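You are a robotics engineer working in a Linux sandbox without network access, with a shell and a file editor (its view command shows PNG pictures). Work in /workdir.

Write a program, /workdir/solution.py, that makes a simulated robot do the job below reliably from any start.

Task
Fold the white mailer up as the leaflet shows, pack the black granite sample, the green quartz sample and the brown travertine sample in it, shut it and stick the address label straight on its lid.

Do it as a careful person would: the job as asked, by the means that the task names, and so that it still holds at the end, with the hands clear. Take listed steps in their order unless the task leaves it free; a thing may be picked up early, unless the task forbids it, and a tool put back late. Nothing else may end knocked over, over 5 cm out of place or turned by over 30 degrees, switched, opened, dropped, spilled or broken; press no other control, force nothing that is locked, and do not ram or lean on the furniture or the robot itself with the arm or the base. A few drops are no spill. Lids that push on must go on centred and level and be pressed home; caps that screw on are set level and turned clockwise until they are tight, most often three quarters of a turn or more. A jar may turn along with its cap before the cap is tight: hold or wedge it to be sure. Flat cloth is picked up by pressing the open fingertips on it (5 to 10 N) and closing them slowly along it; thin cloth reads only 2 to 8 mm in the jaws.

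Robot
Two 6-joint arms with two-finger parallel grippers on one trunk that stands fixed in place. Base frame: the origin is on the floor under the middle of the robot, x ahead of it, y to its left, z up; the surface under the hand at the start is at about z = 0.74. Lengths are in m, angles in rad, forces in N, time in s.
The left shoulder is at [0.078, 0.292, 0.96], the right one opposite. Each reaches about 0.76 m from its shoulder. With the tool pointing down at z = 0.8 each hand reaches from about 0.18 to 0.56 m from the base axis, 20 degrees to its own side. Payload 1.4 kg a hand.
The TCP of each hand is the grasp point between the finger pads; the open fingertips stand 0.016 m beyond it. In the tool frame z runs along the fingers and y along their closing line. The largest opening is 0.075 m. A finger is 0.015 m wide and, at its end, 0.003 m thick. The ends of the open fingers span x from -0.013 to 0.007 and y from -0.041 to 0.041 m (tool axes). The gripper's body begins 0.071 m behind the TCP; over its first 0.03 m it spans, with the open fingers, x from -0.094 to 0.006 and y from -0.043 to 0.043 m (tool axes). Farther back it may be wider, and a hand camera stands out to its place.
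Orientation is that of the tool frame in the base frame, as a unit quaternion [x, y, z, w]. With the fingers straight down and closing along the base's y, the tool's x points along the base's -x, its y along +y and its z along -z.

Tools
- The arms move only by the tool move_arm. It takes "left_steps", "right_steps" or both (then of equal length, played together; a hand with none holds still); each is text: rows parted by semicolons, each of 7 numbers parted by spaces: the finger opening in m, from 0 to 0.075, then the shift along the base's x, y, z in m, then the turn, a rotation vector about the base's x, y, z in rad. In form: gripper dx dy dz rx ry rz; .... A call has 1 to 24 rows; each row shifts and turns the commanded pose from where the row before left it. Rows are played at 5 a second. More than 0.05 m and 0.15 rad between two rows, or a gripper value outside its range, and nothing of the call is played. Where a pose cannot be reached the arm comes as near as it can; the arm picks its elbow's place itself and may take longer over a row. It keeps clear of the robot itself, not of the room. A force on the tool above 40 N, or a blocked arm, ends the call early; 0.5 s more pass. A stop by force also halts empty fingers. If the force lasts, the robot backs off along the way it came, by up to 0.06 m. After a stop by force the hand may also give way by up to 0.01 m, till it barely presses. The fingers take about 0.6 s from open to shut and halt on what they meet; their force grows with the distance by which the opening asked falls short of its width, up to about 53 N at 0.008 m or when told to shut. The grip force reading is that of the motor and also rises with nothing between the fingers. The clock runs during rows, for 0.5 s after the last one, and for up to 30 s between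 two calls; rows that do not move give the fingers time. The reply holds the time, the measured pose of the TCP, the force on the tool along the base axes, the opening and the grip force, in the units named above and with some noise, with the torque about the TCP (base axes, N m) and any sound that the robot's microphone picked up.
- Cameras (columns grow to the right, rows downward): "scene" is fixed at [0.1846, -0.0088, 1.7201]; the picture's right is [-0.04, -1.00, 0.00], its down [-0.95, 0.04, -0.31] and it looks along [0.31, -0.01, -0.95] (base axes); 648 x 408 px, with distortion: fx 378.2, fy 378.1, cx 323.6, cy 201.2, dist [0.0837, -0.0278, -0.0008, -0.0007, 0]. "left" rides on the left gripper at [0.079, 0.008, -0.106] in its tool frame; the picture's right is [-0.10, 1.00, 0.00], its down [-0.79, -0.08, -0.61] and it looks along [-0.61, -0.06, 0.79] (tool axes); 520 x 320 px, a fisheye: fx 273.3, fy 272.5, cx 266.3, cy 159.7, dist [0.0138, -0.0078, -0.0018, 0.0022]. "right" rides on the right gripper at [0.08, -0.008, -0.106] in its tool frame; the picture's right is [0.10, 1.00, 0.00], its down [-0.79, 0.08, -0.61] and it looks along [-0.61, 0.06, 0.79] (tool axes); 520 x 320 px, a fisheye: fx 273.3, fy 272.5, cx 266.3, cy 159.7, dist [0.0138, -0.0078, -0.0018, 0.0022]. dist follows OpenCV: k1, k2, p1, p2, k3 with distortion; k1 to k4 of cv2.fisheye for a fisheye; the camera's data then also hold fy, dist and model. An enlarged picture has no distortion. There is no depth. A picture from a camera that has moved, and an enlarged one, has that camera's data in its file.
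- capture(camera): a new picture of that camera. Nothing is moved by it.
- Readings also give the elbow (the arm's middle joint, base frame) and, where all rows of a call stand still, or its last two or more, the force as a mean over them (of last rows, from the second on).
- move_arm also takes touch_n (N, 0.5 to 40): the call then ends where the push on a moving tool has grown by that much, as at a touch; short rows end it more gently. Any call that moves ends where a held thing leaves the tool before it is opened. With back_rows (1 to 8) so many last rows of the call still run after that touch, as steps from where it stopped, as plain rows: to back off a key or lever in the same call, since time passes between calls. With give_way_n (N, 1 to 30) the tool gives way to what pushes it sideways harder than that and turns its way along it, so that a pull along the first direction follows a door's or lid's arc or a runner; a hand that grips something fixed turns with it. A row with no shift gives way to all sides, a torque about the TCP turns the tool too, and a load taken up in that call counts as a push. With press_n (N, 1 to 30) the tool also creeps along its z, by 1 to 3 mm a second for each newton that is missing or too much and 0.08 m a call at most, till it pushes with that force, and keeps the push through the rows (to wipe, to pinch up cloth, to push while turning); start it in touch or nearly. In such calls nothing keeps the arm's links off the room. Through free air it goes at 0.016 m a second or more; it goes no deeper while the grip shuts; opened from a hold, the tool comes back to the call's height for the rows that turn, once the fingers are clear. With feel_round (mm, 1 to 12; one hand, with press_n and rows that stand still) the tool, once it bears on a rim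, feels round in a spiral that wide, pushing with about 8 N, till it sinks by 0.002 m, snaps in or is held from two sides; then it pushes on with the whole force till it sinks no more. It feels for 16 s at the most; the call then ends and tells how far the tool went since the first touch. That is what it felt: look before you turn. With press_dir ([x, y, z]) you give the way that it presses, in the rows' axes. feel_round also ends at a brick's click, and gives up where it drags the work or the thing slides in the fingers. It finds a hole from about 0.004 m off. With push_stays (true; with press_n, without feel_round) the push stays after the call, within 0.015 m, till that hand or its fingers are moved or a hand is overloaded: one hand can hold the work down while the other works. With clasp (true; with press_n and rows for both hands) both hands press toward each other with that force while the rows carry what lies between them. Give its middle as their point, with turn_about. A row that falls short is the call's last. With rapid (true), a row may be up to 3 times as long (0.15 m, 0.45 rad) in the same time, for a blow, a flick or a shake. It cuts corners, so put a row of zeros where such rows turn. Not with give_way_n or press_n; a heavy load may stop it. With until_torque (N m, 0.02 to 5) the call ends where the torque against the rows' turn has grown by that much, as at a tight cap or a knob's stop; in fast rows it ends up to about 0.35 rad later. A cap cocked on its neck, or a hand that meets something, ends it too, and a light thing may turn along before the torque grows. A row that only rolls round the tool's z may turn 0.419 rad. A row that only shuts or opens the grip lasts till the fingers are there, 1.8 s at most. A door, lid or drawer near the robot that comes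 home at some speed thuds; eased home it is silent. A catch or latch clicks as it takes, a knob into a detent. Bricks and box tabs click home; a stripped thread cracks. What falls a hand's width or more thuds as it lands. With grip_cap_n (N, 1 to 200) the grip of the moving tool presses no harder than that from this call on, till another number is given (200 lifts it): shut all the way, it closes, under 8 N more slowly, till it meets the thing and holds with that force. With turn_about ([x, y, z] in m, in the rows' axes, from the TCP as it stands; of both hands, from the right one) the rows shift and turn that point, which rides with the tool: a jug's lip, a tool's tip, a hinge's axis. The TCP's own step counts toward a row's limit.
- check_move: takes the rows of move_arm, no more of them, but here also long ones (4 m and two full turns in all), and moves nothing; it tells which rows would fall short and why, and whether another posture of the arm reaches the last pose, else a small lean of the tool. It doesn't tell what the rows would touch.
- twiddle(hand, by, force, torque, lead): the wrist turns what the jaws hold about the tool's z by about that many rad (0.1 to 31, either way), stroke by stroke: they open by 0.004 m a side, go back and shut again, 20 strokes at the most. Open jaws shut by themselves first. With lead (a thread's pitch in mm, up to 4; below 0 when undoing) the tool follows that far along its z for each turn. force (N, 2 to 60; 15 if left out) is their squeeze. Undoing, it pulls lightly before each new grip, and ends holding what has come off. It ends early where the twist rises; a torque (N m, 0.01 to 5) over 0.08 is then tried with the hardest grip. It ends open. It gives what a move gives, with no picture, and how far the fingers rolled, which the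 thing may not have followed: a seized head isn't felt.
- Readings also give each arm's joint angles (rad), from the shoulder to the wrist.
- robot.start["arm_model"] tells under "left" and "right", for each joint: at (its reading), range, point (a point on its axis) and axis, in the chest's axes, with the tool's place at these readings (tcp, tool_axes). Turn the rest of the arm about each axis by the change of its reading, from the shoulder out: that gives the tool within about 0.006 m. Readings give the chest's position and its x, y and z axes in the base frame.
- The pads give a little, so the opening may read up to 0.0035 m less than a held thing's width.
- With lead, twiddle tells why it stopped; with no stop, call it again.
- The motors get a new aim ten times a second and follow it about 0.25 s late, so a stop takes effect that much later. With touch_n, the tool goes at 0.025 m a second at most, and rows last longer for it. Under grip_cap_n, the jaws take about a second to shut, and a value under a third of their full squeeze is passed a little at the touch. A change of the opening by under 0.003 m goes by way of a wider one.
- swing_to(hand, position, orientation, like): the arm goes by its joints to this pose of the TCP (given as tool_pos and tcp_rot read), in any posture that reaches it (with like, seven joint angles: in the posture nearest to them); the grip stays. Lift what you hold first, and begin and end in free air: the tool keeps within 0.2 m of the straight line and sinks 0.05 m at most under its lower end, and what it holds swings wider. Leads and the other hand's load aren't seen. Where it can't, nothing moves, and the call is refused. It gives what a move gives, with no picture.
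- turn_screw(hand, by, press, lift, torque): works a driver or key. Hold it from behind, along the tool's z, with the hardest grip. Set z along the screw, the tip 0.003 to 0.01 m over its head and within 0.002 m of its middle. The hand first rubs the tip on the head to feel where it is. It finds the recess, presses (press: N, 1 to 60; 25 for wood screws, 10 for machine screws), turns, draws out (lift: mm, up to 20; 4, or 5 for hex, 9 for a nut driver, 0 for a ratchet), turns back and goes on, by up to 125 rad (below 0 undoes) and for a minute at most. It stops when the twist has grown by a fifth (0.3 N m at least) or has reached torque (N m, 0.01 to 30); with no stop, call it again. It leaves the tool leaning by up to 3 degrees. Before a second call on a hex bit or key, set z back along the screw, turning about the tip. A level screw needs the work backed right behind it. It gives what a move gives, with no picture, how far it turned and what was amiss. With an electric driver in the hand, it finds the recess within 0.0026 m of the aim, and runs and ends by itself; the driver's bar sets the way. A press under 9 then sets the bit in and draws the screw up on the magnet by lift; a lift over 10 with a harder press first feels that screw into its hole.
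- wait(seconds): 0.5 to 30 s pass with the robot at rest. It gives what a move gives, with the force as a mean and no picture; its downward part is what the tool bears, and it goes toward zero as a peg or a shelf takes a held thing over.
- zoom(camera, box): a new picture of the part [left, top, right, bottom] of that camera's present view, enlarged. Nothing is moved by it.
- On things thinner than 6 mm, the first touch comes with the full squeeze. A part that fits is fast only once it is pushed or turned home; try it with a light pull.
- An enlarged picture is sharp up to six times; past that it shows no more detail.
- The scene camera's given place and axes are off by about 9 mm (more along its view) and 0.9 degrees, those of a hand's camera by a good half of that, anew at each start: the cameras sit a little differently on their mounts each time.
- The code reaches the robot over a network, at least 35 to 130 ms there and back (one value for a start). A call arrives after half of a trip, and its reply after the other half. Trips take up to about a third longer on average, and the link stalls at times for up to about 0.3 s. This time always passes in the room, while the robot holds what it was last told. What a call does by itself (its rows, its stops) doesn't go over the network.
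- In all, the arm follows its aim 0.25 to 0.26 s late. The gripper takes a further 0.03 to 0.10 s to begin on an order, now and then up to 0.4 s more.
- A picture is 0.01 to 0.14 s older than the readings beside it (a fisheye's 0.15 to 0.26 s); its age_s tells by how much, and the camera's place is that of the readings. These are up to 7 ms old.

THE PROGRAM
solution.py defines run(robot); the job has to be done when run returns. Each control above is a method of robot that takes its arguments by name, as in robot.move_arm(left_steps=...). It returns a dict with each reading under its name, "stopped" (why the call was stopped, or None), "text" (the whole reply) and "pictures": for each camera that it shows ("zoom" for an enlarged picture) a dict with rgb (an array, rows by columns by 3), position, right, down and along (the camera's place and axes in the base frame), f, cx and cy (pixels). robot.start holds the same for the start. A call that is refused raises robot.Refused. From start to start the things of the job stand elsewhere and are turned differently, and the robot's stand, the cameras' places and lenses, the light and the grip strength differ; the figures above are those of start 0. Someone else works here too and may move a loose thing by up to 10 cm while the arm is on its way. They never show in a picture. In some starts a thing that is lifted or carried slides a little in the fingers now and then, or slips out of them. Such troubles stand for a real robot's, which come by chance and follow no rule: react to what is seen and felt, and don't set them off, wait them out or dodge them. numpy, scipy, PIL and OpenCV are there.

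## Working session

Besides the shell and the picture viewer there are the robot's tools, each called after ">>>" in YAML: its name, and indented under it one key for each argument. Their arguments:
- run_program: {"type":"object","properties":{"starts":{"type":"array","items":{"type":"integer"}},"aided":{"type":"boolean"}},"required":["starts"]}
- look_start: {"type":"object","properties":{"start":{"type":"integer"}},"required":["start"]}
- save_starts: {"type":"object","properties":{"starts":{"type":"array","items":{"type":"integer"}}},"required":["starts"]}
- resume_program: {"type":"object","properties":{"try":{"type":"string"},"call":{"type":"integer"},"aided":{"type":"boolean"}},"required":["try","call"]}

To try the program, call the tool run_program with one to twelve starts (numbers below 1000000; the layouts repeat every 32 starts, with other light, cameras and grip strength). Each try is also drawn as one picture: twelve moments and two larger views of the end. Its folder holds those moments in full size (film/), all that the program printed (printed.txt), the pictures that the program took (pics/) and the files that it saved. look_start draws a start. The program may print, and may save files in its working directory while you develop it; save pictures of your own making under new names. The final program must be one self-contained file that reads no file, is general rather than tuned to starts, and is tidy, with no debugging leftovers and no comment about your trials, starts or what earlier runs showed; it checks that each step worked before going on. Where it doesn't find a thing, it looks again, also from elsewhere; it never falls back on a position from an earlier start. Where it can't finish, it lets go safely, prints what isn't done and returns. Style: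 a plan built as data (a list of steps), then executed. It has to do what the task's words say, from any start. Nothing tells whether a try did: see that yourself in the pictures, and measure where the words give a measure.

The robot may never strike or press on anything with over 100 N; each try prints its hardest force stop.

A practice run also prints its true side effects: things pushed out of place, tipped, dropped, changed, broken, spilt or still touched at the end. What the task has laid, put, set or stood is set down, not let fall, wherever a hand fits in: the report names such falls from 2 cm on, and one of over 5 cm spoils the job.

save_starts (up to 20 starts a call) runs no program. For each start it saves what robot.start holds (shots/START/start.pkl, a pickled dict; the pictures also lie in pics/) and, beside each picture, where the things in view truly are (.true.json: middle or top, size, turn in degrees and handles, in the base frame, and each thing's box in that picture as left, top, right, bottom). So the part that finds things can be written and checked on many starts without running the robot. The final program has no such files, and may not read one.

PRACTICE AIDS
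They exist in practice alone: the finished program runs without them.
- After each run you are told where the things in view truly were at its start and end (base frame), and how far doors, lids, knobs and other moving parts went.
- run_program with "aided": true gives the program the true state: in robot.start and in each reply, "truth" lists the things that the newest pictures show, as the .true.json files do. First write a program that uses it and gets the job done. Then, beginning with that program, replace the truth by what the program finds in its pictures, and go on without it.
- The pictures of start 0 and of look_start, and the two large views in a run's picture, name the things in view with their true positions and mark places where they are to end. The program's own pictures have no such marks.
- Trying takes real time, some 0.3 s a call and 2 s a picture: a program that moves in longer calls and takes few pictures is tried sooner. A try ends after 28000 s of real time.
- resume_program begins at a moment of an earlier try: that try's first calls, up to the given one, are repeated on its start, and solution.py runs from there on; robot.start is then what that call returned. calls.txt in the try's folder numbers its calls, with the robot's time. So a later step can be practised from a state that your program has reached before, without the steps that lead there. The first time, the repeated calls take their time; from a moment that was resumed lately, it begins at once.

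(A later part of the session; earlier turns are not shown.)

```bash
cd /workdir; cat src/a_geom.py src/c_eyes.py
```

```text
"""Folds the mailer, packs the three stone samples, shuts the lid and sticks the label on.

Lengths are in mm and angles in degrees; poses are 4 x 4 matrices.  A hand's pose is that of
the point between its fingertips.  The mailer's frame has u to the right and v toward the lid.
"""
import re

import cv2
import numpy as np
from scipy import ndimage, optimize
from scipy.spatial import cKDTree
from scipy.spatial.transform import Rotation

L, R = "left", "right"
SIDE = {L: -1, R: 1}
OTHER = {L: R, R: L}
EX, EY, UP = np.eye(3)
TABLE = 740.0
CARD = 3.0
TIP = 16.0
WIDE = 75.0


# ---------------------------------------------------------------- geometry

def unit(v):
    v = np.asarray(v, float)
    return v / np.linalg.norm(v)


def shift(*d):
    T = np.eye(4)
    T[:3, 3] = d[0] if len(d) == 1 else d
    return T


def spun(vector, about=(0, 0, 0)):
    """The turn by a rotation vector about a point."""
    T = np.eye(4)
    T[:3, :3] = cv2.Rodrigues(np.radians(np.array(vector, float)))[0]
    T[:3, 3] = about - T[:3, :3] @ about
    return T


def turn(axis, angle, about=(0, 0, 0)):
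    return spun(unit(axis) * angle, about)


def nudge(six, about=(0, 0, 0)):
    return shift(six[:3]) @ spun(six[3:], about)


def frame(at, z, y):
    z = unit(z)
    y = unit(y - z * np.dot(y, z))
    T = shift(at)
    T[:3, :3] = np.column_stack([np.cross(y, z), y, z])
    return T


def inverse(T):
    return np.linalg.inv(T)


def apply(T, points):
    return np.asarray(points, float) @ T[:3, :3].T + T[:3, 3]


def rotvec(T):
    return np.degrees(Rotation.from_matrix(T[:3, :3]).as_rotvec())


def heading(angle):
    return np.array([np.cos(np.radians(angle)), np.sin(np.radians(angle)), 0.0])


def yaw_of(T):
    return np.degrees(np.arctan2(T[1, 0], T[0, 0]))


def wrap(angle, period=360.0):
    return (angle + period / 2) % period - period / 2


def lying(x, y, yaw, z=TABLE + CARD / 2):
    return shift(x, y, z) @ turn(UP, yaw)


def posed(x, y, z, yaw, pitch=0, roll=0):
    return lying(x, y, yaw, z) @ turn(EX, pitch) @ turn(EY, roll)


def between(A, B):
    """The shift and the rotation vector that lead from one pose to another."""
    return np.r_[(B - A)[:3, 3], rotvec(B @ inverse(A))]


def blend(A, B, share):
    return nudge(between(A, B) * share, A[:3, 3]) @ A


def sided(hand, T):
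    """A pose given for the right hand in the mailer's frame, mirrored if it is for the left."""
    return T if hand == R else np.diag([-1, 1, 1, 1.0]) @ T @ np.diag([1, -1, 1, 1.0])


def tool(at, out, ahead, spin):
    """A right hand that leans outward and toward +v; at spin 0 its jaws close along u, at 90 along v."""
    z = -unit([np.tan(np.radians(out)), np.tan(np.radians(ahead)), 1])
    return frame(at, z, np.cross(z, heading(spin - 90)))


def along_outline(outline, step):
    corners = np.array(outline, float)
    points = [np.linspace(a, b, max(1, int(np.linalg.norm(b - a) / step)), endpoint=False)
              for a, b in zip(corners, np.roll(corners, -1, 0))]
    return np.pad(np.vstack(points), ((0, 0), (0, 1)))


def inside(outline, points, rim=0.0):
    """Which points lie within a convex outline that runs anticlockwise."""
    corners = np.array(outline, float)
    sides = np.roll(corners, -1, 0) - corners
    normals = np.c_[sides[:, 1], -sides[:, 0]] / np.linalg.norm(sides, axis=1)[:, None]
    return (points[..., :2] @ normals.T - (corners * normals).sum(1)).max(-1) < rim


def over_outline(outline, step):
    low, high = np.min(outline, 0), np.max(outline, 0)
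    grid = np.mgrid[low[0]:high[0]:step, low[1]:high[1]:step, :1].reshape(3, -1).T
    return np.vstack([grid[inside(outline, grid, -2)], along_outline(outline, step)])


def rectangle(a, b):
    return [(a / 2, -b / 2), (a / 2, b / 2), (-a / 2, b / 2), (-a / 2, -b / 2)]


def block_points(T, size):
    """Points on the top and the sides of a block, whose pose is that of the middle of its foot."""
    outline = rectangle(*size[:2])
    rings = [along_outline(outline, 10) + (0, 0, z) for z in np.arange(0, size[2], 10)]
    return apply(T, np.vstack(rings + [over_outline(outline, 10) + (0, 0, size[2])]))


# ---------------------------------------------------------------- the mailer

def blank():
    """The panels of the flat blank: name -> (parent, point on the crease, way out, outline)."""
    def both(half):
        return half + [(-u, v) for u, v in half[::-1]]

    panels = {
        "base": (None, None, None, both([(83.2, -54), (83.2, 54)])),
        "front": ("base", (0, -54), (0, -1), both([(80.3, -128.5), (80.3, -54)])),
        "back": ("base", (0, 54), (0, 1), both([(80.3, 54), (80.3, 128.5)])),
        "lid": ("back", (0, 128.5), (0, 1), both([(72.3, 128.5), (72.3, 233)])),
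        "flap": ("lid", (0, 233), (0, 1), both([(67.3, 233), (67.3, 280), (64.6, 290.1), (56.4, 298.3), (46.3, 301)])),
    }
    ear = [(80, 57), (129.3, 57), (129.3, 110.5), (104.5, 125), (80, 126)]
    wing = [(72.3, 130.3), (96, 136.6), (114, 149), (137.5, 175.5), (137.5, 203), (72.3, 225.5)]
    for side, s in SIDE.items():
        for name, parent, at, outline in (
                ("outer", "base", 83.2, [(83.2, -55.2), (158.2, -55.2), (158.2, 55.2), (83.2, 55.2)]),
                ("top", side + " outer", 158.2, [(158.2, -51), (165, -51), (165, 51), (158.2, 51)]),
                ("inner", side + " top", 165, [(165, -51), (237.3, -48), (237.3, 48), (165, 51)]),
                ("back ear", "back", 80, ear),
                ("front ear", "front", 80, [(u, -v) for u, v in ear[::-1]]),
                ("wing", "lid", 72.3, wing)):
            panels[side + " " + name] = (parent, (s * at, 0), (s, 0), [(s * u, v) for u, v in outline[::s]])
    return panels


PANELS = blank()
CREASES = list(PANELS)[1:]
ENDS = ("front", "back")
PANEL_POINTS = {name: over_outline(panel[3], 10) for name, panel in PANELS.items()}


def hangs_on(name, crease):
    return name is not None and (name == crease or hangs_on(PANELS[name][0], crease))


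class Mailer:
    """The pose of the mailer's base and the angle of each crease."""

    def __init__(self, pose, angles=None):
        self.pose = pose
        self.angles = {**dict.fromkeys(CREASES, 0.0), **(angles or {})}
        self.known = {"base": pose}

    def bent(self, angles):
        return Mailer(self.pose, {**self.angles, **angles})

    def at(self, pose):
        return Mailer(pose, self.angles)

    def panel(self, name):
        """The transform from the flat blank to where this panel is."""
        if name not in self.known:
            parent, point, out, _ = PANELS[name]
            self.known[name] = self.panel(parent) @ turn((out[1], -out[0], 0), self.angles[name], (*point, 0))
        return self.known[name]

    def faces(self):
        return [apply(self.panel(name), np.pad(panel[3], ((0, 0), (0, 1)))) for name, panel in PANELS.items()]

    def point(self, name, u, v, w=0.0):
        return apply(self.panel(name), (u, v, w))

    def grip(self, name, u, v, way, flip=1):
        """A hand with the panel between its fingers, which point along `way` in the flat blank."""
        return self.panel(name) @ frame((u, v, 0), heading(way), flip * UP)

    def points(self, without=()):
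        return np.vstack([apply(self.panel(name), P) for name, P in PANEL_POINTS.items() if name not in without])


# ---------------------------------------------------------------- pictures

class Picture:
    """A camera's picture, with the pose it came with and the one it is believed to have."""

    def __init__(self, shot, camera="scene"):
        self.shot, self.camera = shot, camera
        self.pose = self.given = np.eye(4)
        self.given[:3] = np.column_stack([shot["right"], shot["down"], shot["along"], 1000 * np.array(shot["position"])])
        self.free = np.pad(np.full(np.array(shot["rgb"].shape[:2]) - 6, 255, np.uint8), 3)
        self.rgb = cv2.GaussianBlur(shot["rgb"].astype(np.float32), (0, 0), 0.7)
        logs = np.log(self.rgb + 12)
        self.layers = np.dstack([logs[..., 2] - logs[..., 0], logs[..., 2], self.rgb.max(2)])
        bright = self.rgb[..., 2] >= np.percentile(self.rgb[..., 2], 88)
        self.white = min(np.median(self.layers[bright][:, 0]), -0.05)

    def pixels(self, points):
        """Where points appear."""
        shot, P = self.shot, apply(inverse(self.pose), points)
        k = np.r_[shot.get("dist", []), np.zeros(5)]
        if shot.get("model") == "fisheye":
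            off = np.hypot(P[..., :1], P[..., 1:2]) + 1e-9
            angle = np.minimum(np.arctan2(off, P[..., 2:]), 1.4)
            xy = P[..., :2] / off * angle * np.polyval([*k[3::-1], 1], angle ** 2)
        else:
            xy = P[..., :2] / np.maximum(P[..., 2:], 1)
            square = np.minimum((xy ** 2).sum(-1, keepdims=True), 2)
            xy = xy * (np.polyval([k[4], k[1], k[0], 1], square) + 2 * xy @ k[[3, 2], None]) + square * k[[3, 2]]
        return xy * (shot["f"], shot.get("fy", shot["f"])) + (shot["cx"], shot["cy"])

    def blot(self, balls, radii):
        """Marks what balls hide."""
        depths = apply(inverse(self.pose), balls)[:, 2]
        distances = np.linalg.norm(balls - self.pose[:3, 3], axis=1)
        for pixel, radius, depth, distance in zip(self.pixels(balls), radii, depths, distances):
            if depth > radius + 15:
                cv2.circle(self.free, tuple(int(c) for c in pixel), int(self.shot["f"] * radius / distance), 0, -1)

    def shows(self, pixels):
        return self.sample(self.free, pixels) > 200

    def sample(self, image, pixels):
        spots = np.clip(pixels, -9, 9999).astype(np.float32).reshape(len(pixels), -1, 2)
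        values = cv2.remap(image, spots, None, cv2.INTER_LINEAR, borderMode=cv2.BORDER_REPLICATE)
        return values.reshape(pixels.shape[:-1] + image.shape[2:])

    def edges_near(self, pixels, normals, reach, plain):
        """For each pixel the offsets along its normal and the strengths of the likeliest edges of a white face.

        A `plain` edge leads to something darker or more coloured, any other to more white card.
        """
        span = int(min(reach.max(), 60)) + 3
        offsets = np.arange(-span, span + 1.0)
        lines = pixels[:, None] + offsets[:, None] * normals[:, None]
        along = normals[:, None, ::-1] * (1, -1)
        tint, light, top = np.moveaxis(np.mean([self.sample(self.layers, lines + t * along) for t in (-3, -1, 1, 3)], 0), -1, 0)
        drop = lambda values: np.roll(values, 1, 1) - np.roll(values, -1, 1)
        white = np.clip((tint - self.white + 0.32) / 0.12, 0, 1) * (top > 70)
        white = np.maximum(np.roll(white, 2, 1), np.roll(white, -2, 1) * ~plain[:, None])
        step = np.where(plain[:, None], np.maximum(drop(tint) / 0.1, 0) + np.maximum(drop(light) / 0.4, 0),
                        np.abs(drop(tint)) / 0.2 + np.abs(drop(light)) / 0.2)
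        before, after = np.roll(step, 1, 1), np.roll(step, -1, 1)
        peaks = (step >= before) & (step > after) & (np.abs(offsets) <= np.minimum(reach, span - 3)[:, None])
        beside_black = np.minimum(np.roll(top, -3, 1), np.roll(top, -6, 1)) < 60
        strength = peaks * white * step ** 2 / (0.25 + step ** 2) * np.where(beside_black, 0.3, 1) * self.shows(lines)
        best = np.argsort(-strength, 1)[:, :5]
        exact = offsets + (after - before) / np.maximum(2 * (2 * step - before - after), 1e-6)
        return np.take_along_axis(exact, best, 1), np.take_along_axis(strength, best, 1)


def match(gains, offsets, strengths, noise, start, tries):
    """The unknowns (a priori standard normal) that lay most model edges on edges found, and each edge's weight."""
    spread = np.linalg.norm(gains, axis=1)
    z = start + np.random.default_rng(0).normal(size=(tries, len(start))) * np.linspace(0, 1.2, tries)[:, None]
    for share in (0.6, 0.4, 0.3, 0.2, 0.12, 0.07, 0.04, 0.02, 0, 0):
        width = noise + share * np.minimum(spread, np.abs(offsets).max() / 3)
        likely = strengths * np.exp(-0.5 * ((offsets - ((z - start) @ gains.T)[..., None]) / width[:, None]) ** 2)
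        total = likely.sum(-1) + 1e-9
        weights = total / (total + 0.15) / (width ** 2 * 8)
        aims = (likely * offsets).sum(-1) / total + gains @ start
        weighted = gains.T * weights[:, None]
        z = np.linalg.solve(weighted @ gains + np.eye(len(start)), weighted @ aims[..., None])[..., 0]
    best = np.argmax(np.log(1 + total / 0.15).sum(1) / 8 - (z ** 2).sum(1) / 2)
    return z[best], weights[best], total[best]


def rim_of(name):
    """Points on a panel's rim, the way out at each, and the crease that it lies on, if any."""
    outline = np.array(PANELS[name][3], float)
    points = along_outline(outline, 4)
    sides = np.roll(points, -1, 0) - points
    points, out = points + sides / 2, np.cross(sides, UP) / np.linalg.norm(sides, axis=1)[:, None]
    creases = np.full(len(points), "", object)
    for other, (parent, _, _, around) in PANELS.items():
        if name == parent or other == PANELS[name][0]:
            creases[inside(around, points + out, 0)] = other if name == parent else name
    u, v = np.abs(points[:, :2]).T
    plain = ~((name == "front") & (u < 12) & (v > 125)) & ~((u > 236) & (v > 17) & (v < 39))
    return points[plain], out[plain], creases[plain]


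RIMS = {name: rim_of(name) for name in PANELS}


def card_before(panels, eye, points):
    """How far before each point the line of sight first meets a panel; -inf where it meets none."""
    first = np.full(len(points), -np.inf)
    for name, T in panels.items():
        a, b = apply(inverse(T), eye), apply(inverse(T), points)
        share = a[2] / (a[2] - b[:, 2] + 1e-9)
        hit = (share > 0) & inside(PANELS[name][3], a + share[:, None] * (b - a))
        first = np.where(hit, np.maximum(first, (1 - share) * np.linalg.norm(b - a, axis=1)), first)
    return first


def mailer_edges(box, eye):
    """The edges of white faces that can be seen: points, directions, ways out, whether plain, and panel names."""
    panels = {name: box.panel(name) for name in PANELS}
    found = []
    for name, (points, out, creases) in RIMS.items():
        T = panels[name]
        sight = apply(inverse(T), eye) - points
        sight /= np.linalg.norm(sight, axis=1)[:, None]
        face = np.sign(sight[0, 2]) * UP
        cut = (creases == "") & ((sight * out).sum(1) > 0.25)
        near = cut | (np.abs(sight[:, 2]) > 0.06) & np.array([not crease or box.angles[crease] > 35 for crease in creases])
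        away = (out - cut[:, None] * face) @ T[:3, :3].T
        for keep, side in ((near, 1), (cut & (T[2, 2] < 0.9), -1)):
            found.append([part[keep] for part in (apply(T, points + side * face * CARD / 2), np.cross(UP, out) @ T[:3, :3].T, side * away,
                                                  cut, (creases != "") & (face[2] > 0), np.full(len(points), name, object))])
    points, ways, away, cut, hollow, names = (np.concatenate(part) for part in zip(*found))
    across = np.cross(points - eye, ways)
    across *= (np.sign((across * away).sum(1)) / np.linalg.norm(across, axis=1))[:, None]
< truncated lines 351-361 >
...]) / ((down ** 2 + right ** 2).sum(2) + faint ** 2)


class TopView:
    """A picture laid out on a level plane, with x down the rows and y along them."""

    def __init__(self, picture, middle, reach, grain):
        self.middle, self.grain, self.eye = np.array(middle, float), grain, picture.pose[:3, 3]
        self.half = int(reach / grain)
        self.points = self.middle + grain * np.mgrid[-self.half:self.half + 1, -self.half:self.half + 1, :1].transpose(1, 2, 3, 0)[:, :, 0]
        pixels = picture.pixels(self.points)
        self.known = picture.shows(pixels)
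        self.rgb = picture.sample(picture.rgb, pixels)
        tint, _, self.light = np.moveaxis(picture.sample(picture.layers, pixels), -1, 0)
        self.white = np.clip((tint - picture.white + 0.22) / 0.08, -1, 1) * (self.light > 85) - (self.light <= 85)

    def cover(self, shapes, rim=0):
        """What convex shapes hide, with a rim round it."""
        mask = np.zeros(self.known.shape, np.uint8)
        for points in shapes:
            rays = points - self.eye
            spots = (self.eye + rays * (self.middle[2] - self.eye[2]) / np.minimum(rays[:, 2:], -20) - self.middle) / self.grain + self.half
            cv2.fillConvexPoly(mask, cv2.convexHull(np.round(16 * spots[:, 1::-1]).astype(np.int32)), 1, shift=4)
        return cv2.distanceTransform(1 - mask, cv2.DIST_L2, 5) * self.grain <= rim if rim else mask > 0

    def pattern(self, shapes, rim):
        """Positive on the shapes and negative round them."""
        within = self.cover(shapes)
        around = self.cover(shapes, rim) & ~within
        return within / within.sum() - around / around.sum()

    def outline(self, shapes):
        """Two patterns that go with the fields of edge_ways."""
        ways = edge_ways(self.cover(shapes), 1)
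        ways *= np.hypot(*ways) > 0.01
        return list(ways / np.hypot(*ways).sum())

    def find(self, fields, patterns, yaws, height):
        """The level pose at which the patterns, made for a pose, agree best with the fields, and how well."""
        best = (None, -np.inf)
        for yaw in yaws:
            pose, score = lying(*self.middle[:2], yaw, height), 0
            for field, pattern in zip(fields, patterns(pose)):
                size = np.abs(np.argwhere(pattern) - self.half).max()
                kernel = pattern[self.half - size:self.half + size + 1, self.half - size:self.half + size + 1]
                score += cv2.filter2D((field * self.known).astype(np.float32), -1, kernel, borderType=cv2.BORDER_CONSTANT)
            if score.max() > best[1]:
                best = (lying(*self.points.reshape(-1, 3)[score.argmax(), :2], yaw, height), score.max())
        return best


# ---------------------------------------------------------------- knowing where things are

UNKNOWNS = {"pose": slice(0, 6), "creases": slice(6, 22), "scene": slice(22, 28), L: slice(28, 46), R: slice(46, 64)}
ARM_DOUBT = [4, 4, 7, 0.6, 0.6, 0.6] + [0.7, 0.8, 1, 2, 2, 2] + [7, 5, 2.5, 0.3, 0.7, 0.3]
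FIRST_DOUBT = np.r_[15, 15, 0.1, 0.03, 0.03, 4, np.full(16, 0.1), 7, 7, 10, 0.8, 0.8, 0.8, ARM_DOUBT, ARM_DOUBT]
FINGERTIP = np.array([3.7, 1.6, 0])


class Eyes:
    """A Kalman filter for the mailer's pose and creases and the errors of cameras and arms, fed with edges."""

    def __init__(self, robot, arms):
        self.robot, self.arms = robot, arms
        self.box = Mailer(lying(430, 0, -90))
        self.errors = np.zeros(len(FIRST_DOUBT))
        self.doubt = np.diag(FIRST_DOUBT ** 2)
        self.mount = {hand: inverse(arms.pose(hand)) @ Picture(robot.start["pictures"][hand]).given for hand in SIDE}
        self.whole = Picture(robot.start["pictures"]["scene"])
        self.changed = {}
        self.pictures = []

    def camera_pose(self, picture, errors):
        own = errors[UNKNOWNS[picture.camera]]
        if picture.camera == "scene":
            return nudge(own, picture.given[:3, 3]) @ picture.given
        mount = self.mount[picture.camera]
        return truly(picture.camera, picture.given @ inverse(mount), own[6:]) @ mount @ nudge(own[:6])

    def take(self, camera="scene", around=None):
        """A new picture, from the scene camera enlarged round some points if they are given."""
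        if around is None:
            picture = Picture(self.robot.capture(camera=camera)["pictures"][camera], camera)
        else:
            self.whole.pose = self.camera_pose(self.whole, self.errors)
            pixels, size = self.whole.pixels(around), np.array(self.whole.rgb.shape[1::-1])
            low = np.clip(pixels.min(0) - 16, 0, size - 40)
            high = np.clip(pixels.max(0) + 16, low + 39, size - 1)
            picture = Picture(self.robot.zoom(camera="scene", box=[int(c) for c in (*low, *high)])["pictures"]["zoom"])
        picture.pose = self.camera_pose(picture, self.errors)
        for hand in SIDE:
            picture.blot(self.arms.balls(hand), RADII * (0.8 if hand == camera else 1.1))
        return picture

    def _edges(self, picture, box):
        """The mailer's edges in view: points, pixels, normals, pixels moved per mm, whether plain, and panel names."""
        points, ways, across, plain, names = mailer_edges(box, picture.pose[:3, 3])
        pixels = picture.pixels(points)
        normals = (picture.pixels(points + 0.1 * ways) - pixels)[:, ::-1] * (1, -1)
        normals /= np.linalg.norm(normals, axis=1)[:, None] + 1e-12
        scale = ((picture.pixels(points + 0.1 * across) - pixels) * normals).sum(1, keepdims=True) / 0.1
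        seen = picture.shows(pixels)
        return [part[seen] for part in (points, pixels, normals * np.sign(scale), np.abs(scale) * across, plain, names)]

    def _gains(self, picture, box, errors, points, slopes, names):
        """How far each edge moves in the picture with each of the unknowns."""
        def turning(axis, about):
            return (np.cross(np.radians(axis), points - about) * slopes).sum(1)

        gains = np.zeros((len(points), len(errors)))
        gains[:, :3] = slopes @ box.pose[:3, :3]
        gains[:, 3:6] = np.transpose([turning(axis, box.pose[:3, 3]) for axis in box.pose[:3, :3].T])
        for i, crease in enumerate(CREASES, 6):
            _, at, out, _ = PANELS[crease]
            moved = np.isin(names, [name for name in PANELS if hangs_on(name, crease)])
            gains[:, i] = moved * turning(box.panel(crease)[:3, :3] @ (out[1], -out[0], 0), box.point(crease, *at))
        here = self.camera_pose(picture, errors)
        for i in np.arange(len(errors))[UNKNOWNS[picture.camera]]:
            step = between(here, self.camera_pose(picture, errors + 0.01 * np.eye(len(errors))[i])) / 0.01
            gains[:, i] = -slopes @ step[:3] - turning(step[3:], here[:3, 3])
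        return gains

    def _fit(self, pictures):
        """The mailer, errors and doubt that the pictures lead to, and the share of the edges that they bear out."""
        count = len(self.errors)
        root = np.linalg.cholesky(self.doubt + 1e-9 * np.eye(count))
        z = np.zeros(count + 6 * len(pictures))

        def state():
            change = root @ z[:count]
            angles = {name: self.box.angles[name] + more for name, more in zip(CREASES, change[UNKNOWNS["creases"]])}
            return Mailer(self.box.pose @ nudge(change[:6]), angles), self.errors + change

        for tries, reach in ((48, 2.5), (16, 1), (1, 0.3), (1, 0.1)):
            box, errors = state()
            rows = []
            for k, picture in enumerate(pictures):
                own = slice(count + 6 * k, count + 6 * k + 6)
                shake = np.repeat((0.3, 0.01) if picture.camera == "scene" else (0.8, 0.2), 3)
                pose = self.camera_pose(picture, errors)
                picture.pose = nudge(z[own] * shake, pose[:3, 3]) @ pose
                points, pixels, normals, slopes, plain, names = self._edges(picture, box)
                if len(points) >= 20:
                    gains = np.zeros((len(points), len(z)))
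                    gains[:, :count] = self._gains(picture, box, errors, points, slopes, names) @ root
                    gains[:, own] = -np.c_[slopes, np.cross(points - pose[:3, 3], np.radians(slopes))] * shake
                    found = picture.edges_near(pixels, normals, 4 + reach * np.linalg.norm(gains, axis=1), plain)
                    rows.append((gains, *found, np.hypot(0.7, 0.5 * np.linalg.norm(slopes, axis=1)), plain))
            if not rows:
                return self.box, self.errors, self.doubt, 0.0
            gains, offsets, strengths, noise, plain = (np.concatenate(part) for part in zip(*rows))
            _, sizes, basis = np.linalg.svd(gains, full_matrices=False)
            basis = basis[sizes > 0.05]
            found, weights, agreement = match(gains @ basis.T, offsets, strengths, noise, basis @ z, tries)
            z = found @ basis
        left = np.linalg.inv((gains.T * weights) @ gains + np.eye(len(z)))[:count, :count]
        return *state(), root @ left @ root.T, np.sum(agreement[plain] > 0.3) / (plain.sum() + 8)

    def _likeness(self, pictures, box, panels):
        """How well the pictures bear out some of the panels."""
        total = 0
        for picture in pictures:
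            _, pixels, normals, slopes, plain, names = self._edges(picture, box)
            own = np.isin(names, panels)
            if own.any():
                width = 1 + 1.3 * np.linalg.norm(slopes[own], axis=1)
                offsets, strengths = picture.edges_near(pixels[own], normals[own], 3 * width, plain[own])
                likely = (strengths * np.exp(-0.5 * (offsets / width[:, None]) ** 2)).max(1)
                total += np.sum((likely - 0.4) * np.where(plain[own], 1, 0.3))
        return total

    def _scan(self):
        """Like _fit for the hands' pictures and a new one, after trying out the angles of the creases that were worked on."""
        pictures = self.pictures + [self.take(around=self.box.points())]
        left = sorted(self.changed, key=CREASES.index)
        while left:
            crease, box = left.pop(0), self._fit(pictures)[0]
            angles, expected = self.changed[crease]
            panels = [name for name in PANELS if hangs_on(name, crease) and not any(hangs_on(name, other) for other in left)]
            scores = [self._likeness(pictures, box.bent({crease: angle}), panels) for angle in angles]
            self.box = self.box.bent({crease: angles[np.argmax(np.maximum(scores, 0) - np.minimum(np.abs(angles - expected) / 8, 4))]})
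        return self._fit(pictures)

    def _accept(self, box, errors, doubt):
        self.box, self.errors, self.doubt = box, errors, doubt
        for hand in SIDE:
            self.arms.correct(hand, errors[UNKNOWNS[hand]][6:])

    def _forget(self, index, spread):
        self.doubt[index], self.doubt[:, index] = 0, 0
        self.doubt[index, index] = np.square(spread)

    def expect(self, angles, spread=10, or_as_before=False):
        """Notes the angles that creases should have now."""
        for crease, angle in angles.items():
            self._forget(6 + CREASES.index(crease), spread)
            if or_as_before:
                low, high = sorted((angle, self.box.angles[crease]))
                self.changed[crease] = np.arange(max(low - 15, -10), min(high + 25, 96 if crease in ENDS else 180), 2.5), angle
        self.box = self.box.bent(angles)

    def expect_pose(self, pose, slide, twist, tilt=0.2):
        self.box = self.box.at(pose)
        self._forget(np.arange(6), (slide, slide, 1.5 * tilt, tilt, tilt, twist))

    def search(self, yaws):
        """Looks for the mailer all over the table."""
        view = TopView(self.take(), (500, 0, TABLE + CARD), 480, 4)
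        pose, _ = view.find([view.white], lambda at: [view.pattern(self.box.at(at).faces(), 30)], yaws, TABLE + CARD / 2)
        self.expect_pose(pose, 15, 4)

    def look(self, *hands, slide=6, tilt=0.2, creep=2.5, least=0.42):
        """Finds the mailer on the table again, by the scene camera and the cameras of these hands; False if they do not show it."""
        before = lying(*self.box.pose[:2, 3], yaw_of(self.box.pose))
        self.box = self.box.at(before)
        self._forget([2, 3, 4], 0)
        self.doubt[:22, :22] += np.diag(np.r_[slide, slide, 1.5 * tilt, tilt, tilt, slide / 2, np.full(16, creep)] ** 2)
        self.pictures = [self.take(hand) for hand in hands]
        prior = self.box, self.errors, self.doubt.copy()
        found = self._scan()
        if found[-1] < 0.58:
            self.search(yaw_of(before) + np.arange(-45, 46, 5))
            found = max(found, self._scan(), key=lambda fit: fit[-1] + 0.05 * (fit is found))
        self.support = found[-1]
        if self.support < least:
            self._accept(*prior)
            return False
        self._accept(*found[:-1])
        self.changed = {}
        return True

    def look_aloft(self, guesses, hand):
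        """How the mailer hangs in the air, from some guesses; the first of them if the pictures do not tell."""
        prior = self.box, self.errors, self.doubt.copy()
        pictures, fits = [self.take(hand), self.take(around=np.vstack([box.points() for box in guesses]))], []
        self._forget(np.arange(22), [6, 6, 6, 3, 3, 5] + [3] * 16)
        for self.box in guesses:
            fits.append(self._fit(pictures))
        self._accept(*prior)
        box, _, _, self.support = max(fits, key=lambda fit: fit[-1] + 0.05 * (fit is fits[0]))
        return box if self.support > 0.45 else guesses[0]

    def learn_fingertips(self, hand, pictures):
        """Sets a hand's camera right by where its open fingertips are in pictures with changing backgrounds."""
        picture, light = pictures[0], np.max([picture.layers[..., 2] for picture in pictures], 0)
        own = np.arange(UNKNOWNS[hand].start, UNKNOWNS[hand].start + 6)

        def pixel(tip, errors):
            picture.pose = self.mount[hand] @ nudge(errors)
            return picture.pixels(tip)

        for side in (-1, 1):
            tip = (FINGERTIP + (0, WIDE / 2, 0)) * (1, side, 1)
            guess = pixel(tip, self.errors[own])
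            spots = guess + np.mgrid[-16:16:0.25, -16:16:0.25].T
            dark = picture.sample(light, spots) < 150
            if dark[:8].any() or not dark[-8:].any():
                continue
            top = np.argmax(dark.any(1))
            found = np.array([spots[top:top + 6][dark[top:top + 6]][:, 0].mean(), spots[top, 0, 1]])
            gains = np.zeros((2, len(self.errors)))
            gains[:, own] = np.transpose([pixel(tip, self.errors[own] + 0.01 * e) - guess for e in np.eye(6)]) / 0.01
            trust = self.doubt @ gains.T @ np.linalg.inv(gains @ self.doubt @ gains.T + 0.7 ** 2 * np.eye(2))
            change = trust @ (found - guess)
            self._accept(self.box.at(self.box.pose @ nudge(change[:6])), self.errors + change, self.doubt - trust @ gains @ self.doubt)
```

```bash
cd /workdir; sed -n 130,150p src/c_eyes.py; cat src/b_arms.py
```

```text
        for keep, side in ((near, 1), (cut & (T[2, 2] < 0.9), -1)):
            found.append([part[keep] for part in (apply(T, points + side * face * CARD / 2), np.cross(UP, out) @ T[:3, :3].T, side * away,
                                                  cut, (creases != "") & (face[2] > 0), np.full(len(points), name, object))])
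    points, ways, away, cut, hollow, names = (np.concatenate(part) for part in zip(*found))
    across = np.cross(points - eye, ways)
    across *= (np.sign((across * away).sum(1)) / np.linalg.norm(across, axis=1))[:, None]
    within, here, beyond = (card_before(panels, eye, points + off * across) for off in (-3, 0, 5))
    seen = np.isfinite(within) & (here < 3) & (cut | (beyond < 10)) & ~(hollow & np.isfinite(beyond))
    plain = cut | ~np.isfinite(beyond)
    seen &= plain | (np.abs(beyond) > 4)
    return points[seen], ways[seen], across[seen], plain[seen], names[seen]


def edge_ways(layers, faint):
    """The cosine and sine of twice the way of each edge in an image, faded out where the edge is faint."""
    down, right = np.gradient(cv2.GaussianBlur(layers.astype(np.float32), (0, 0), 0.8).reshape(*layers.shape[:2], -1), axis=(0, 1))
    return np.array([(down ** 2 - right ** 2).sum(2), (2 * down * right).sum(2)]) / ((down ** 2 + right ** 2).sum(2) + faint ** 2)


class TopView:
    """A picture laid out on a level plane, with x down the rows and y along them."""


# ---------------------------------------------------------------- the arms

SHOULDER = {L: np.array([60.0, 300, 960]), R: np.array([60.0, -300, 960])}
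UPPER_ARM, FOREARM, WRIST_LINK = 264.0, np.array([245.0, 60.0]), 74.0
WRIST = np.array([-44.0, 0, -182.3])
JOINT_MIDDLE, JOINT_SWAY = np.array([0, 15, 88.5, 0, 0, 0]), np.array([170, 103, 86.5, 88, 88, 118])
CHEST_X, CHEST_Z = 168.0, 875.0
CAMERA_RADIUS = 22

# Balls that cover a finger (y from its inner face), the rest of the hand and the arm's links.
FINGER_BALLS = np.array([(0, 1, -5, 6), (-2, 3, -16, 8), (-14, 3, -16, 7), (-4, 5, -30, 10), (-26, 5, -30, 10), (-8, 9, -46, 14),
                         (-42, 9, -46, 14), (-10, 13, -62, 16), (-44, 13, -62, 16), (-78, 13, -64, 16)], float)
HAND_BALLS = np.array([(x, y, -92, 24) for x in (-18, -44, -70) for y in (-22, 22)]
                      + [(20, 0, -135, 15), (52, 0, -135, 15), (86, 0, -131, CAMERA_RADIUS), (-44, 0, -130, 36), (-44, 0, -160, 36)], float)
LINK_RADII = np.array([35, 35, 34, 36] + [41] * 6 + [43] * 2, float)
RADII = np.r_[FINGER_BALLS[:, 3], FINGER_BALLS[:, 3], HAND_BALLS[:, 3], LINK_RADII]
FINGERS = 2 * len(FINGER_BALLS)
GUARD = np.where(np.arange(len(RADII)) >= len(RADII) - len(LINK_RADII) - 2, 12.0, 0.0)


class Trouble(Exception):
    """A step did not work out."""


def joints_for(hand, T):
    """The arm's joint angles (rad) for hand poses, and how many degrees they keep from their ends."""
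    wrist = T[..., :3, :3] @ WRIST + T[..., :3, 3] - SHOULDER[hand]
    swing = np.arctan2(wrist[..., 1], wrist[..., 0])
    out = np.stack([np.cos(swing), np.sin(swing), 0 * swing], -1)
    x, z = T[..., :3, 0], T[..., :3, 2]
    sideways = np.arcsin(np.clip(np.sum(z * np.cross(UP, out), -1), -1, 1))
    pitch = np.arctan2(-z[..., 2], np.sum(z * out, -1))
    top = np.sin(pitch)[..., None] * out + np.cos(pitch)[..., None] * UP
    roll = np.arctan2(np.sum(np.cross(x, top) * z, -1), -np.sum(x * top, -1))
    radius = np.sum(wrist * out, -1)
    far, high = radius - 20 - WRIST_LINK * np.cos(pitch), wrist[..., 2] + WRIST_LINK * np.sin(pitch)
    span, lower = np.hypot(far, high), np.linalg.norm(FOREARM)
    lift = np.arctan2(far, high) - np.arccos(np.clip((UPPER_ARM ** 2 + span ** 2 - lower ** 2) / (2 * UPPER_ARM * span), -1, 1))
    slope = np.arctan2(UPPER_ARM * np.cos(lift) - high, far - UPPER_ARM * np.sin(lift)) + np.arctan2(FOREARM[1], FOREARM[0])
    q = np.stack([swing, lift, slope - lift + np.pi / 2, pitch - slope, sideways, roll], -1)
    spare = (JOINT_SWAY - np.abs(np.degrees(q) - JOINT_MIDDLE)).min(-1)
    return q, np.minimum(spare, np.minimum(UPPER_ARM + lower - 8 - span, radius - 110) / 2)


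def arm_at(hand, q):
    """The hand's poses for joint angles, and the middles of the balls that cover the links."""
    q = np.moveaxis(q, -1, 0)[..., None]
    out = np.cos(q[0]) * EX + np.sin(q[0]) * EY

    def axes(slope):
        return np.cos(slope) * out - np.sin(slope) * UP, np.sin(slope) * out + np.cos(slope) * UP

    slope = q[1] + q[2] - np.pi / 2
    along, top = axes(slope + q[3])
    shoulder = SHOULDER[hand] + 20 * out
    elbow = shoulder + UPPER_ARM * axes(q[1])[1]
    knuckle = elbow + FOREARM[0] * axes(slope)[0] + FOREARM[1] * axes(slope)[1]
    wrist = knuckle + WRIST_LINK * along
    z = np.cos(q[4]) * along + np.sin(q[4]) * np.cross(UP, out)
    x = np.sin(q[5]) * np.cross(top, z) - np.cos(q[5]) * top
    T = np.zeros(x.shape[:-1] + (4, 4))
    T[..., :3, :] = np.stack([x, np.cross(z, x), z, wrist - WRIST[0] * x - WRIST[2] * z], -1)
    T[..., 3, 3] = 1
    links = [wrist, wrist + 40 * top, (wrist + knuckle) / 2, knuckle] + [elbow + (knuckle - elbow) * t for t in np.arange(6) / 6]
    return T, np.stack(links + [shoulder + (elbow - shoulder) * t for t in (0.4, 0.7)], -2)


def within_reach(hand, T):
    """A pose with the same place of the fingertips, leaning otherwise where a joint would be near its end."""
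    for _ in range(12):
        q = np.clip(np.degrees(joints_for(hand, T)[0]) - JOINT_MIDDLE, 5 - JOINT_SWAY, JOINT_SWAY - 5) + JOINT_MIDDLE
        near = arm_at(hand, np.radians(q))[0]
        T = shift((T - near)[:3, 3]) @ near
    return T


def joints_moved(hand, T, offsets):
    q = joints_for(hand, T)[0]
    return arm_at(hand, q + np.radians(offsets))[0] @ inverse(arm_at(hand, q)[0]) @ T


def truly(hand, T, errors):
    """Where a hand is that reads as T, given the errors of the arm's joints and of its foot."""
    return nudge(errors[6:], SHOULDER[hand]) @ joints_moved(hand, T, errors[:6])


def as_read(hand, T, errors):
    return joints_moved(hand, inverse(nudge(errors[6:], SHOULDER[hand])) @ T, -errors[:6])


def balls_at(hand, q, gap):
    T, links = arm_at(hand, q)
    finger = FINGER_BALLS[:, :3] + (0, gap / 2, 0)
    local = np.vstack([finger, finger * (1, -1, 1), HAND_BALLS[:, :3]])
    return np.concatenate([local @ np.swapaxes(T[..., :3, :3], -1, -2) + T[..., None, :3, 3], links], -2)


def before_chest(points, radii):
    """How far the middles of balls keep from the chest, which the larger ones may overlap a little."""
    return np.maximum(points[..., 0] - CHEST_X, points[..., 2] - CHEST_Z) + np.where(radii == CAMERA_RADIUS, -3, radii / 3)


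class Room:
    """What an arm has to keep clear of: the table, the chest, points on things and the other arm."""

    def __init__(self, points, other=None, bulk=0, floor=TABLE):
        self.tree = cKDTree(points)
        self.other, self.floor = other, floor
        self.radii = RADII + bulk * np.isin(np.arange(len(RADII)), (0, len(FINGER_BALLS)))

    def clearance(self, balls):
        """The free space round each ball."""
        fixed = np.minimum(balls[..., 2] - self.floor, before_chest(balls, RADII))
        free = np.minimum(fixed, self.tree.query(balls, distance_upper_bound=90)[0])
        if self.other is not None:
            squares = (balls ** 2).sum(-1)[..., None] + (self.other ** 2).sum(-1) - 2 * balls @ self.other.T
            free = np.minimum(free, (np.sqrt(np.abs(squares)) - RADII - GUARD).min(-1) - GUARD)
        return free - self.radii

    def route(self, hand, start, goal, gap):
        """Joint angles to go through, bent away from all that is near the straight way."""
        def ways(bends, count):
            t = np.linspace(0, 1, count)[:, None]
            shapes = np.stack([np.interp(t[:, 0], np.linspace(0, 1, 5), row) for row in np.eye(5)[1:4]], 1)
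            q = start + t * (goal - start) + shapes @ bends
            limit = np.maximum(np.radians(JOINT_SWAY - 4), np.abs(start + t * (goal - start) - np.radians(JOINT_MIDDLE)))
            return np.radians(JOINT_MIDDLE) + np.clip(q - np.radians(JOINT_MIDDLE), -limit, limit)

        def judge(bends, count):
            balls = balls_at(hand, ways(bends, count), gap)
            free = self.clearance(balls).min(-1)
            steps = np.linalg.norm(np.diff(balls[..., :-len(LINK_RADII), :], axis=-3), axis=-1).max(-1)
            danger = np.exp(np.minimum((24 - np.minimum(free[..., 1:], free[..., :-1] + steps) + steps / 4) / 5, 12))
            return (steps * (1 + danger)).sum(-1), free, steps.sum(-1)

        rng = np.random.default_rng(0)
        best = np.zeros((3, 6))
        count = int(np.clip(judge(best, 12)[2] / 12, 8, 48))
        cost, free, _ = judge(best, count)
        wanted = min(22, free[0] - 3, free[-1] - 3)
        straight = free.min() >= wanted and (np.mean(free > 20) > 0.6 or count < 12)
        for spread in () if straight else (0.1, 0.3, 0.15, 0.5, 0.2, 0.1, 0.35, 0.15, 0.08, 0.1, 0.05, 0.05):
            noise = (rng.normal(size=(40, 1, 6)) * [[0.7], [1], [0.7]] + rng.normal(size=(40, 3, 6)) / 2) * [0.5, 0.7, 0.7, 1, 1, 1]
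            tries = best * rng.uniform(0.6, 1.05, (40, 1, 1)) + spread * noise
            costs, frees, _ = judge(tries, count)
            if costs.min() < cost:
                best, cost, free = tries[costs.argmin()], costs.min(), frees[costs.argmin()]
        if free.min() < min(wanted, 4) - 3:
            raise Trouble("the %s hand has no free way" % hand)
        return ways(best, 13 if best.any() else 2 + int(np.abs(goal - start).max() / 0.25))[1:]


class Arms:
    """Moves the hands through poses and keeps track of what they were last told."""

    def __init__(self, robot):
        self.robot = robot
        self.reply = robot.start
        self.heard = ""
        self.carrying = None
        self.errors = {hand: np.zeros(12) for hand in SIDE}
        self.aim = {hand: self.pose(hand) for hand in SIDE}
        self.gap = {hand: min(WIDE, self.opening(hand)) for hand in SIDE}

    def pose(self, hand):
        T = shift(1000 * np.array(self.reply[hand + "_tool_pos"]))
        T[:3, :3] = Rotation.from_quat(self.reply[hand + "_tcp_rot"]).as_matrix()
        return truly(hand, T @ shift(0, 0, TIP), self.errors[hand])

    def correct(self, hand, errors):
        self.aim[hand] = truly(hand, as_read(hand, self.aim[hand], self.errors[hand]), errors)
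        self.errors[hand] = errors.copy()

    def opening(self, hand):
        return 1000 * self.reply[hand + "_opening"]

    def force(self, hand):
        return np.array(self.reply[hand + "_wrist_force"])

    def spare(self, hand, poses):
        """How far the joints keep from their ends in these poses."""
        first = joints_for(hand, poses)[1]
        return np.where(first < -8, first, joints_for(hand, as_read(hand, poses, self.errors[hand]))[1])

    def balls(self, hand):
        return balls_at(hand, joints_for(hand, self.pose(hand))[0], self.gap[hand])

    def _rows(self, paths, gaps, step):
        """The rows of move_arm for these poses, and for each row the number of the pose it leads to."""
        rows, leads_to = {hand: [] for hand in paths}, []
        for i in range(len(next(iter(paths.values())))):
            legs = {}
            for hand, poses in paths.items():
                a, b = (as_read(hand, T, self.errors[hand]) @ shift(0, 0, -TIP) for T in (poses[i - 1] if i else self.aim[hand], poses[i]))
                legs[hand] = np.r_[(b - a)[:3, 3] / 1000, np.radians(rotvec(b @ inverse(a)))]
            size = max(max(np.linalg.norm(leg[:3]) * 1000, np.linalg.norm(leg[3:]) * 220) for leg in legs.values())
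            count = max(1, int(np.ceil(size / step)))
            leads_to += [i] * count
            for hand, leg in legs.items():
                rows[hand] += [" ".join("%.6f" % x for x in (gaps[hand][i] / 1000, *leg / count))] * count
        return rows, leads_to

    def move(self, paths, gaps=None, step=30, **options):
        """Runs the hands through their lists of poses; True where a touch ended it."""
        gaps = {hand: np.broadcast_to((gaps or {}).get(hand, self.gap[hand]), len(poses)) for hand, poses in paths.items()}
        rows, leads_to = self._rows(paths, gaps, step)
        self.gap.update({hand: gaps[hand][-1] for hand in paths})
        fell_short = False
        for first in range(0, len(leads_to), 24):
            self.reply = self.robot.move_arm(**{hand + "_steps": ";".join(rows[hand][first:first + 24]) for hand in rows}, **options)
            self.heard += self.reply["text"]
            why = self.reply["stopped"]
            misses = re.findall(r"short by ([\d.]+) m and ([\d.]+) rad", self.reply["text"])
            fell_short = fell_short or bool(misses)
            out_of_reach = any(float(far) > 0.02 or float(angle) > 0.2 for far, angle in misses)
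            if why or out_of_reach:
                self.unload(*paths)
                if why and "left the tool" in why and not self.carrying:
                    row = re.search(r"row (\d+)", why)
                    rest = leads_to[min(first + (int(row.group(1)) if row else 1), len(leads_to)) - 1]
                    return self.move({hand: paths[hand][rest:] for hand in paths}, {hand: gaps[hand][rest:] for hand in paths}, step, **options)
                if out_of_reach or "touch_n" not in options:
                    raise Trouble(why or "a pose is out of reach")
                return True
        self.aim.update({hand: self.pose(hand) if fell_short else poses[-1] for hand, poses in paths.items()})
        return False

    def follow(self, paths, gaps=None, slack=15, step=10, **options):
        """Like move, but at each pose makes up for what the soft joints fall short, by `slack` at most."""
        lead = {hand: np.zeros((2, 3)) for hand in paths}
        for i in range(len(next(iter(paths.values())))):
            for _ in range(3):
                self.move({hand: [poses[i]] for hand, poses in paths.items()}, gaps and {hand: gaps[hand][i] for hand in gaps}, step, **options)
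                most = 0
                for hand, poses in paths.items():
                    now = self.pose(hand)
                    wish = lead[hand] + [(poses[i] - now)[:3, 3], 3 * rotvec(poses[i] @ inverse(now))]
                    more = wish * np.minimum(1, slack / (np.linalg.norm(wish, axis=1, keepdims=True) + 1e-9)) - lead[hand]
                    lead[hand] += more
                    self.aim[hand] = shift(-more[0]) @ turn(more[1] + 1e-9, -np.linalg.norm(more[1]) / 3, poses[i][:3, 3]) @ self.aim[hand]
                    most = max(most, np.linalg.norm(more[0]))
                if most < 2.5:
                    break

    def go(self, hand, *poses, gap=None, **options):
        return self.move({hand: poses}, None if gap is None else {hand: gap}, **options)

    def back_off(self, hand, distance, **options):
        self.go(hand, self.aim[hand] @ shift(0, 0, -distance), **options)

    def lift(self, hand, height, **options):
        return self.go(hand, shift(0, 0, height) @ self.aim[hand], **options)

    def travel(self, hand, T, things, gap=None, bulk=0):
        """Goes through free air, round the things and the other arm."""
        gap = self.gap[hand] if gap is None else gap
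        T = within_reach(hand, T)
        if self.spare(hand, T) < -4:
            raise Trouble("the %s hand cannot take a pose" % hand)
        self.unload(hand)
        start, goal = joints_for(hand, np.array([self.aim[hand], T]))[0]
        way = Room(things, self.balls(OTHER[hand]), bulk).route(hand, start, goal, max(gap, self.gap[hand]))
        self.go(hand, *arm_at(hand, way)[0], gap=gap)

    def jaws(self, hand, gap, **options):
        self.go(hand, *[self.aim[hand]] * 3, gap=gap, **options)

    def settle(self, goals):
        """Makes up for what the soft joints fall short of the goals."""
        self.unload(*goals)
        self.move({hand: [T] for hand, T in goals.items()})

    def unload(self, *hands):
        """Takes the places of hands that bear nothing as what they were told."""
        self.aim.update({hand: self.pose(hand) for hand in hands})

    def touch(self, hand, depth, force=7):
        """Lowers a hand till it meets something."""
        return self.lift(hand, -depth, touch_n=force)

    def press(self, hand, force, drag=np.zeros(3)):
        """Lets a hand that touches something bear down on it from now on."""
        self.go(hand, *[shift(drag * min(row / 4, 1)) @ self.aim[hand] for row in range(8)], press_n=force, press_dir=[0, 0, -1], push_stays=True)
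        self.unload(hand)

    def grip(self, hand, least, most, what):
        """Shuts the jaws and makes sure that they hold something of about that thickness."""
        self.jaws(hand, 0, grip_cap_n=200)
        if not least < self.opening(hand) < most:
            raise Trouble("the %s hand has missed %s" % (hand, what))

    def wait(self, seconds):
        self.reply = self.robot.wait(seconds=seconds)
        self.heard += self.reply["text"]
```

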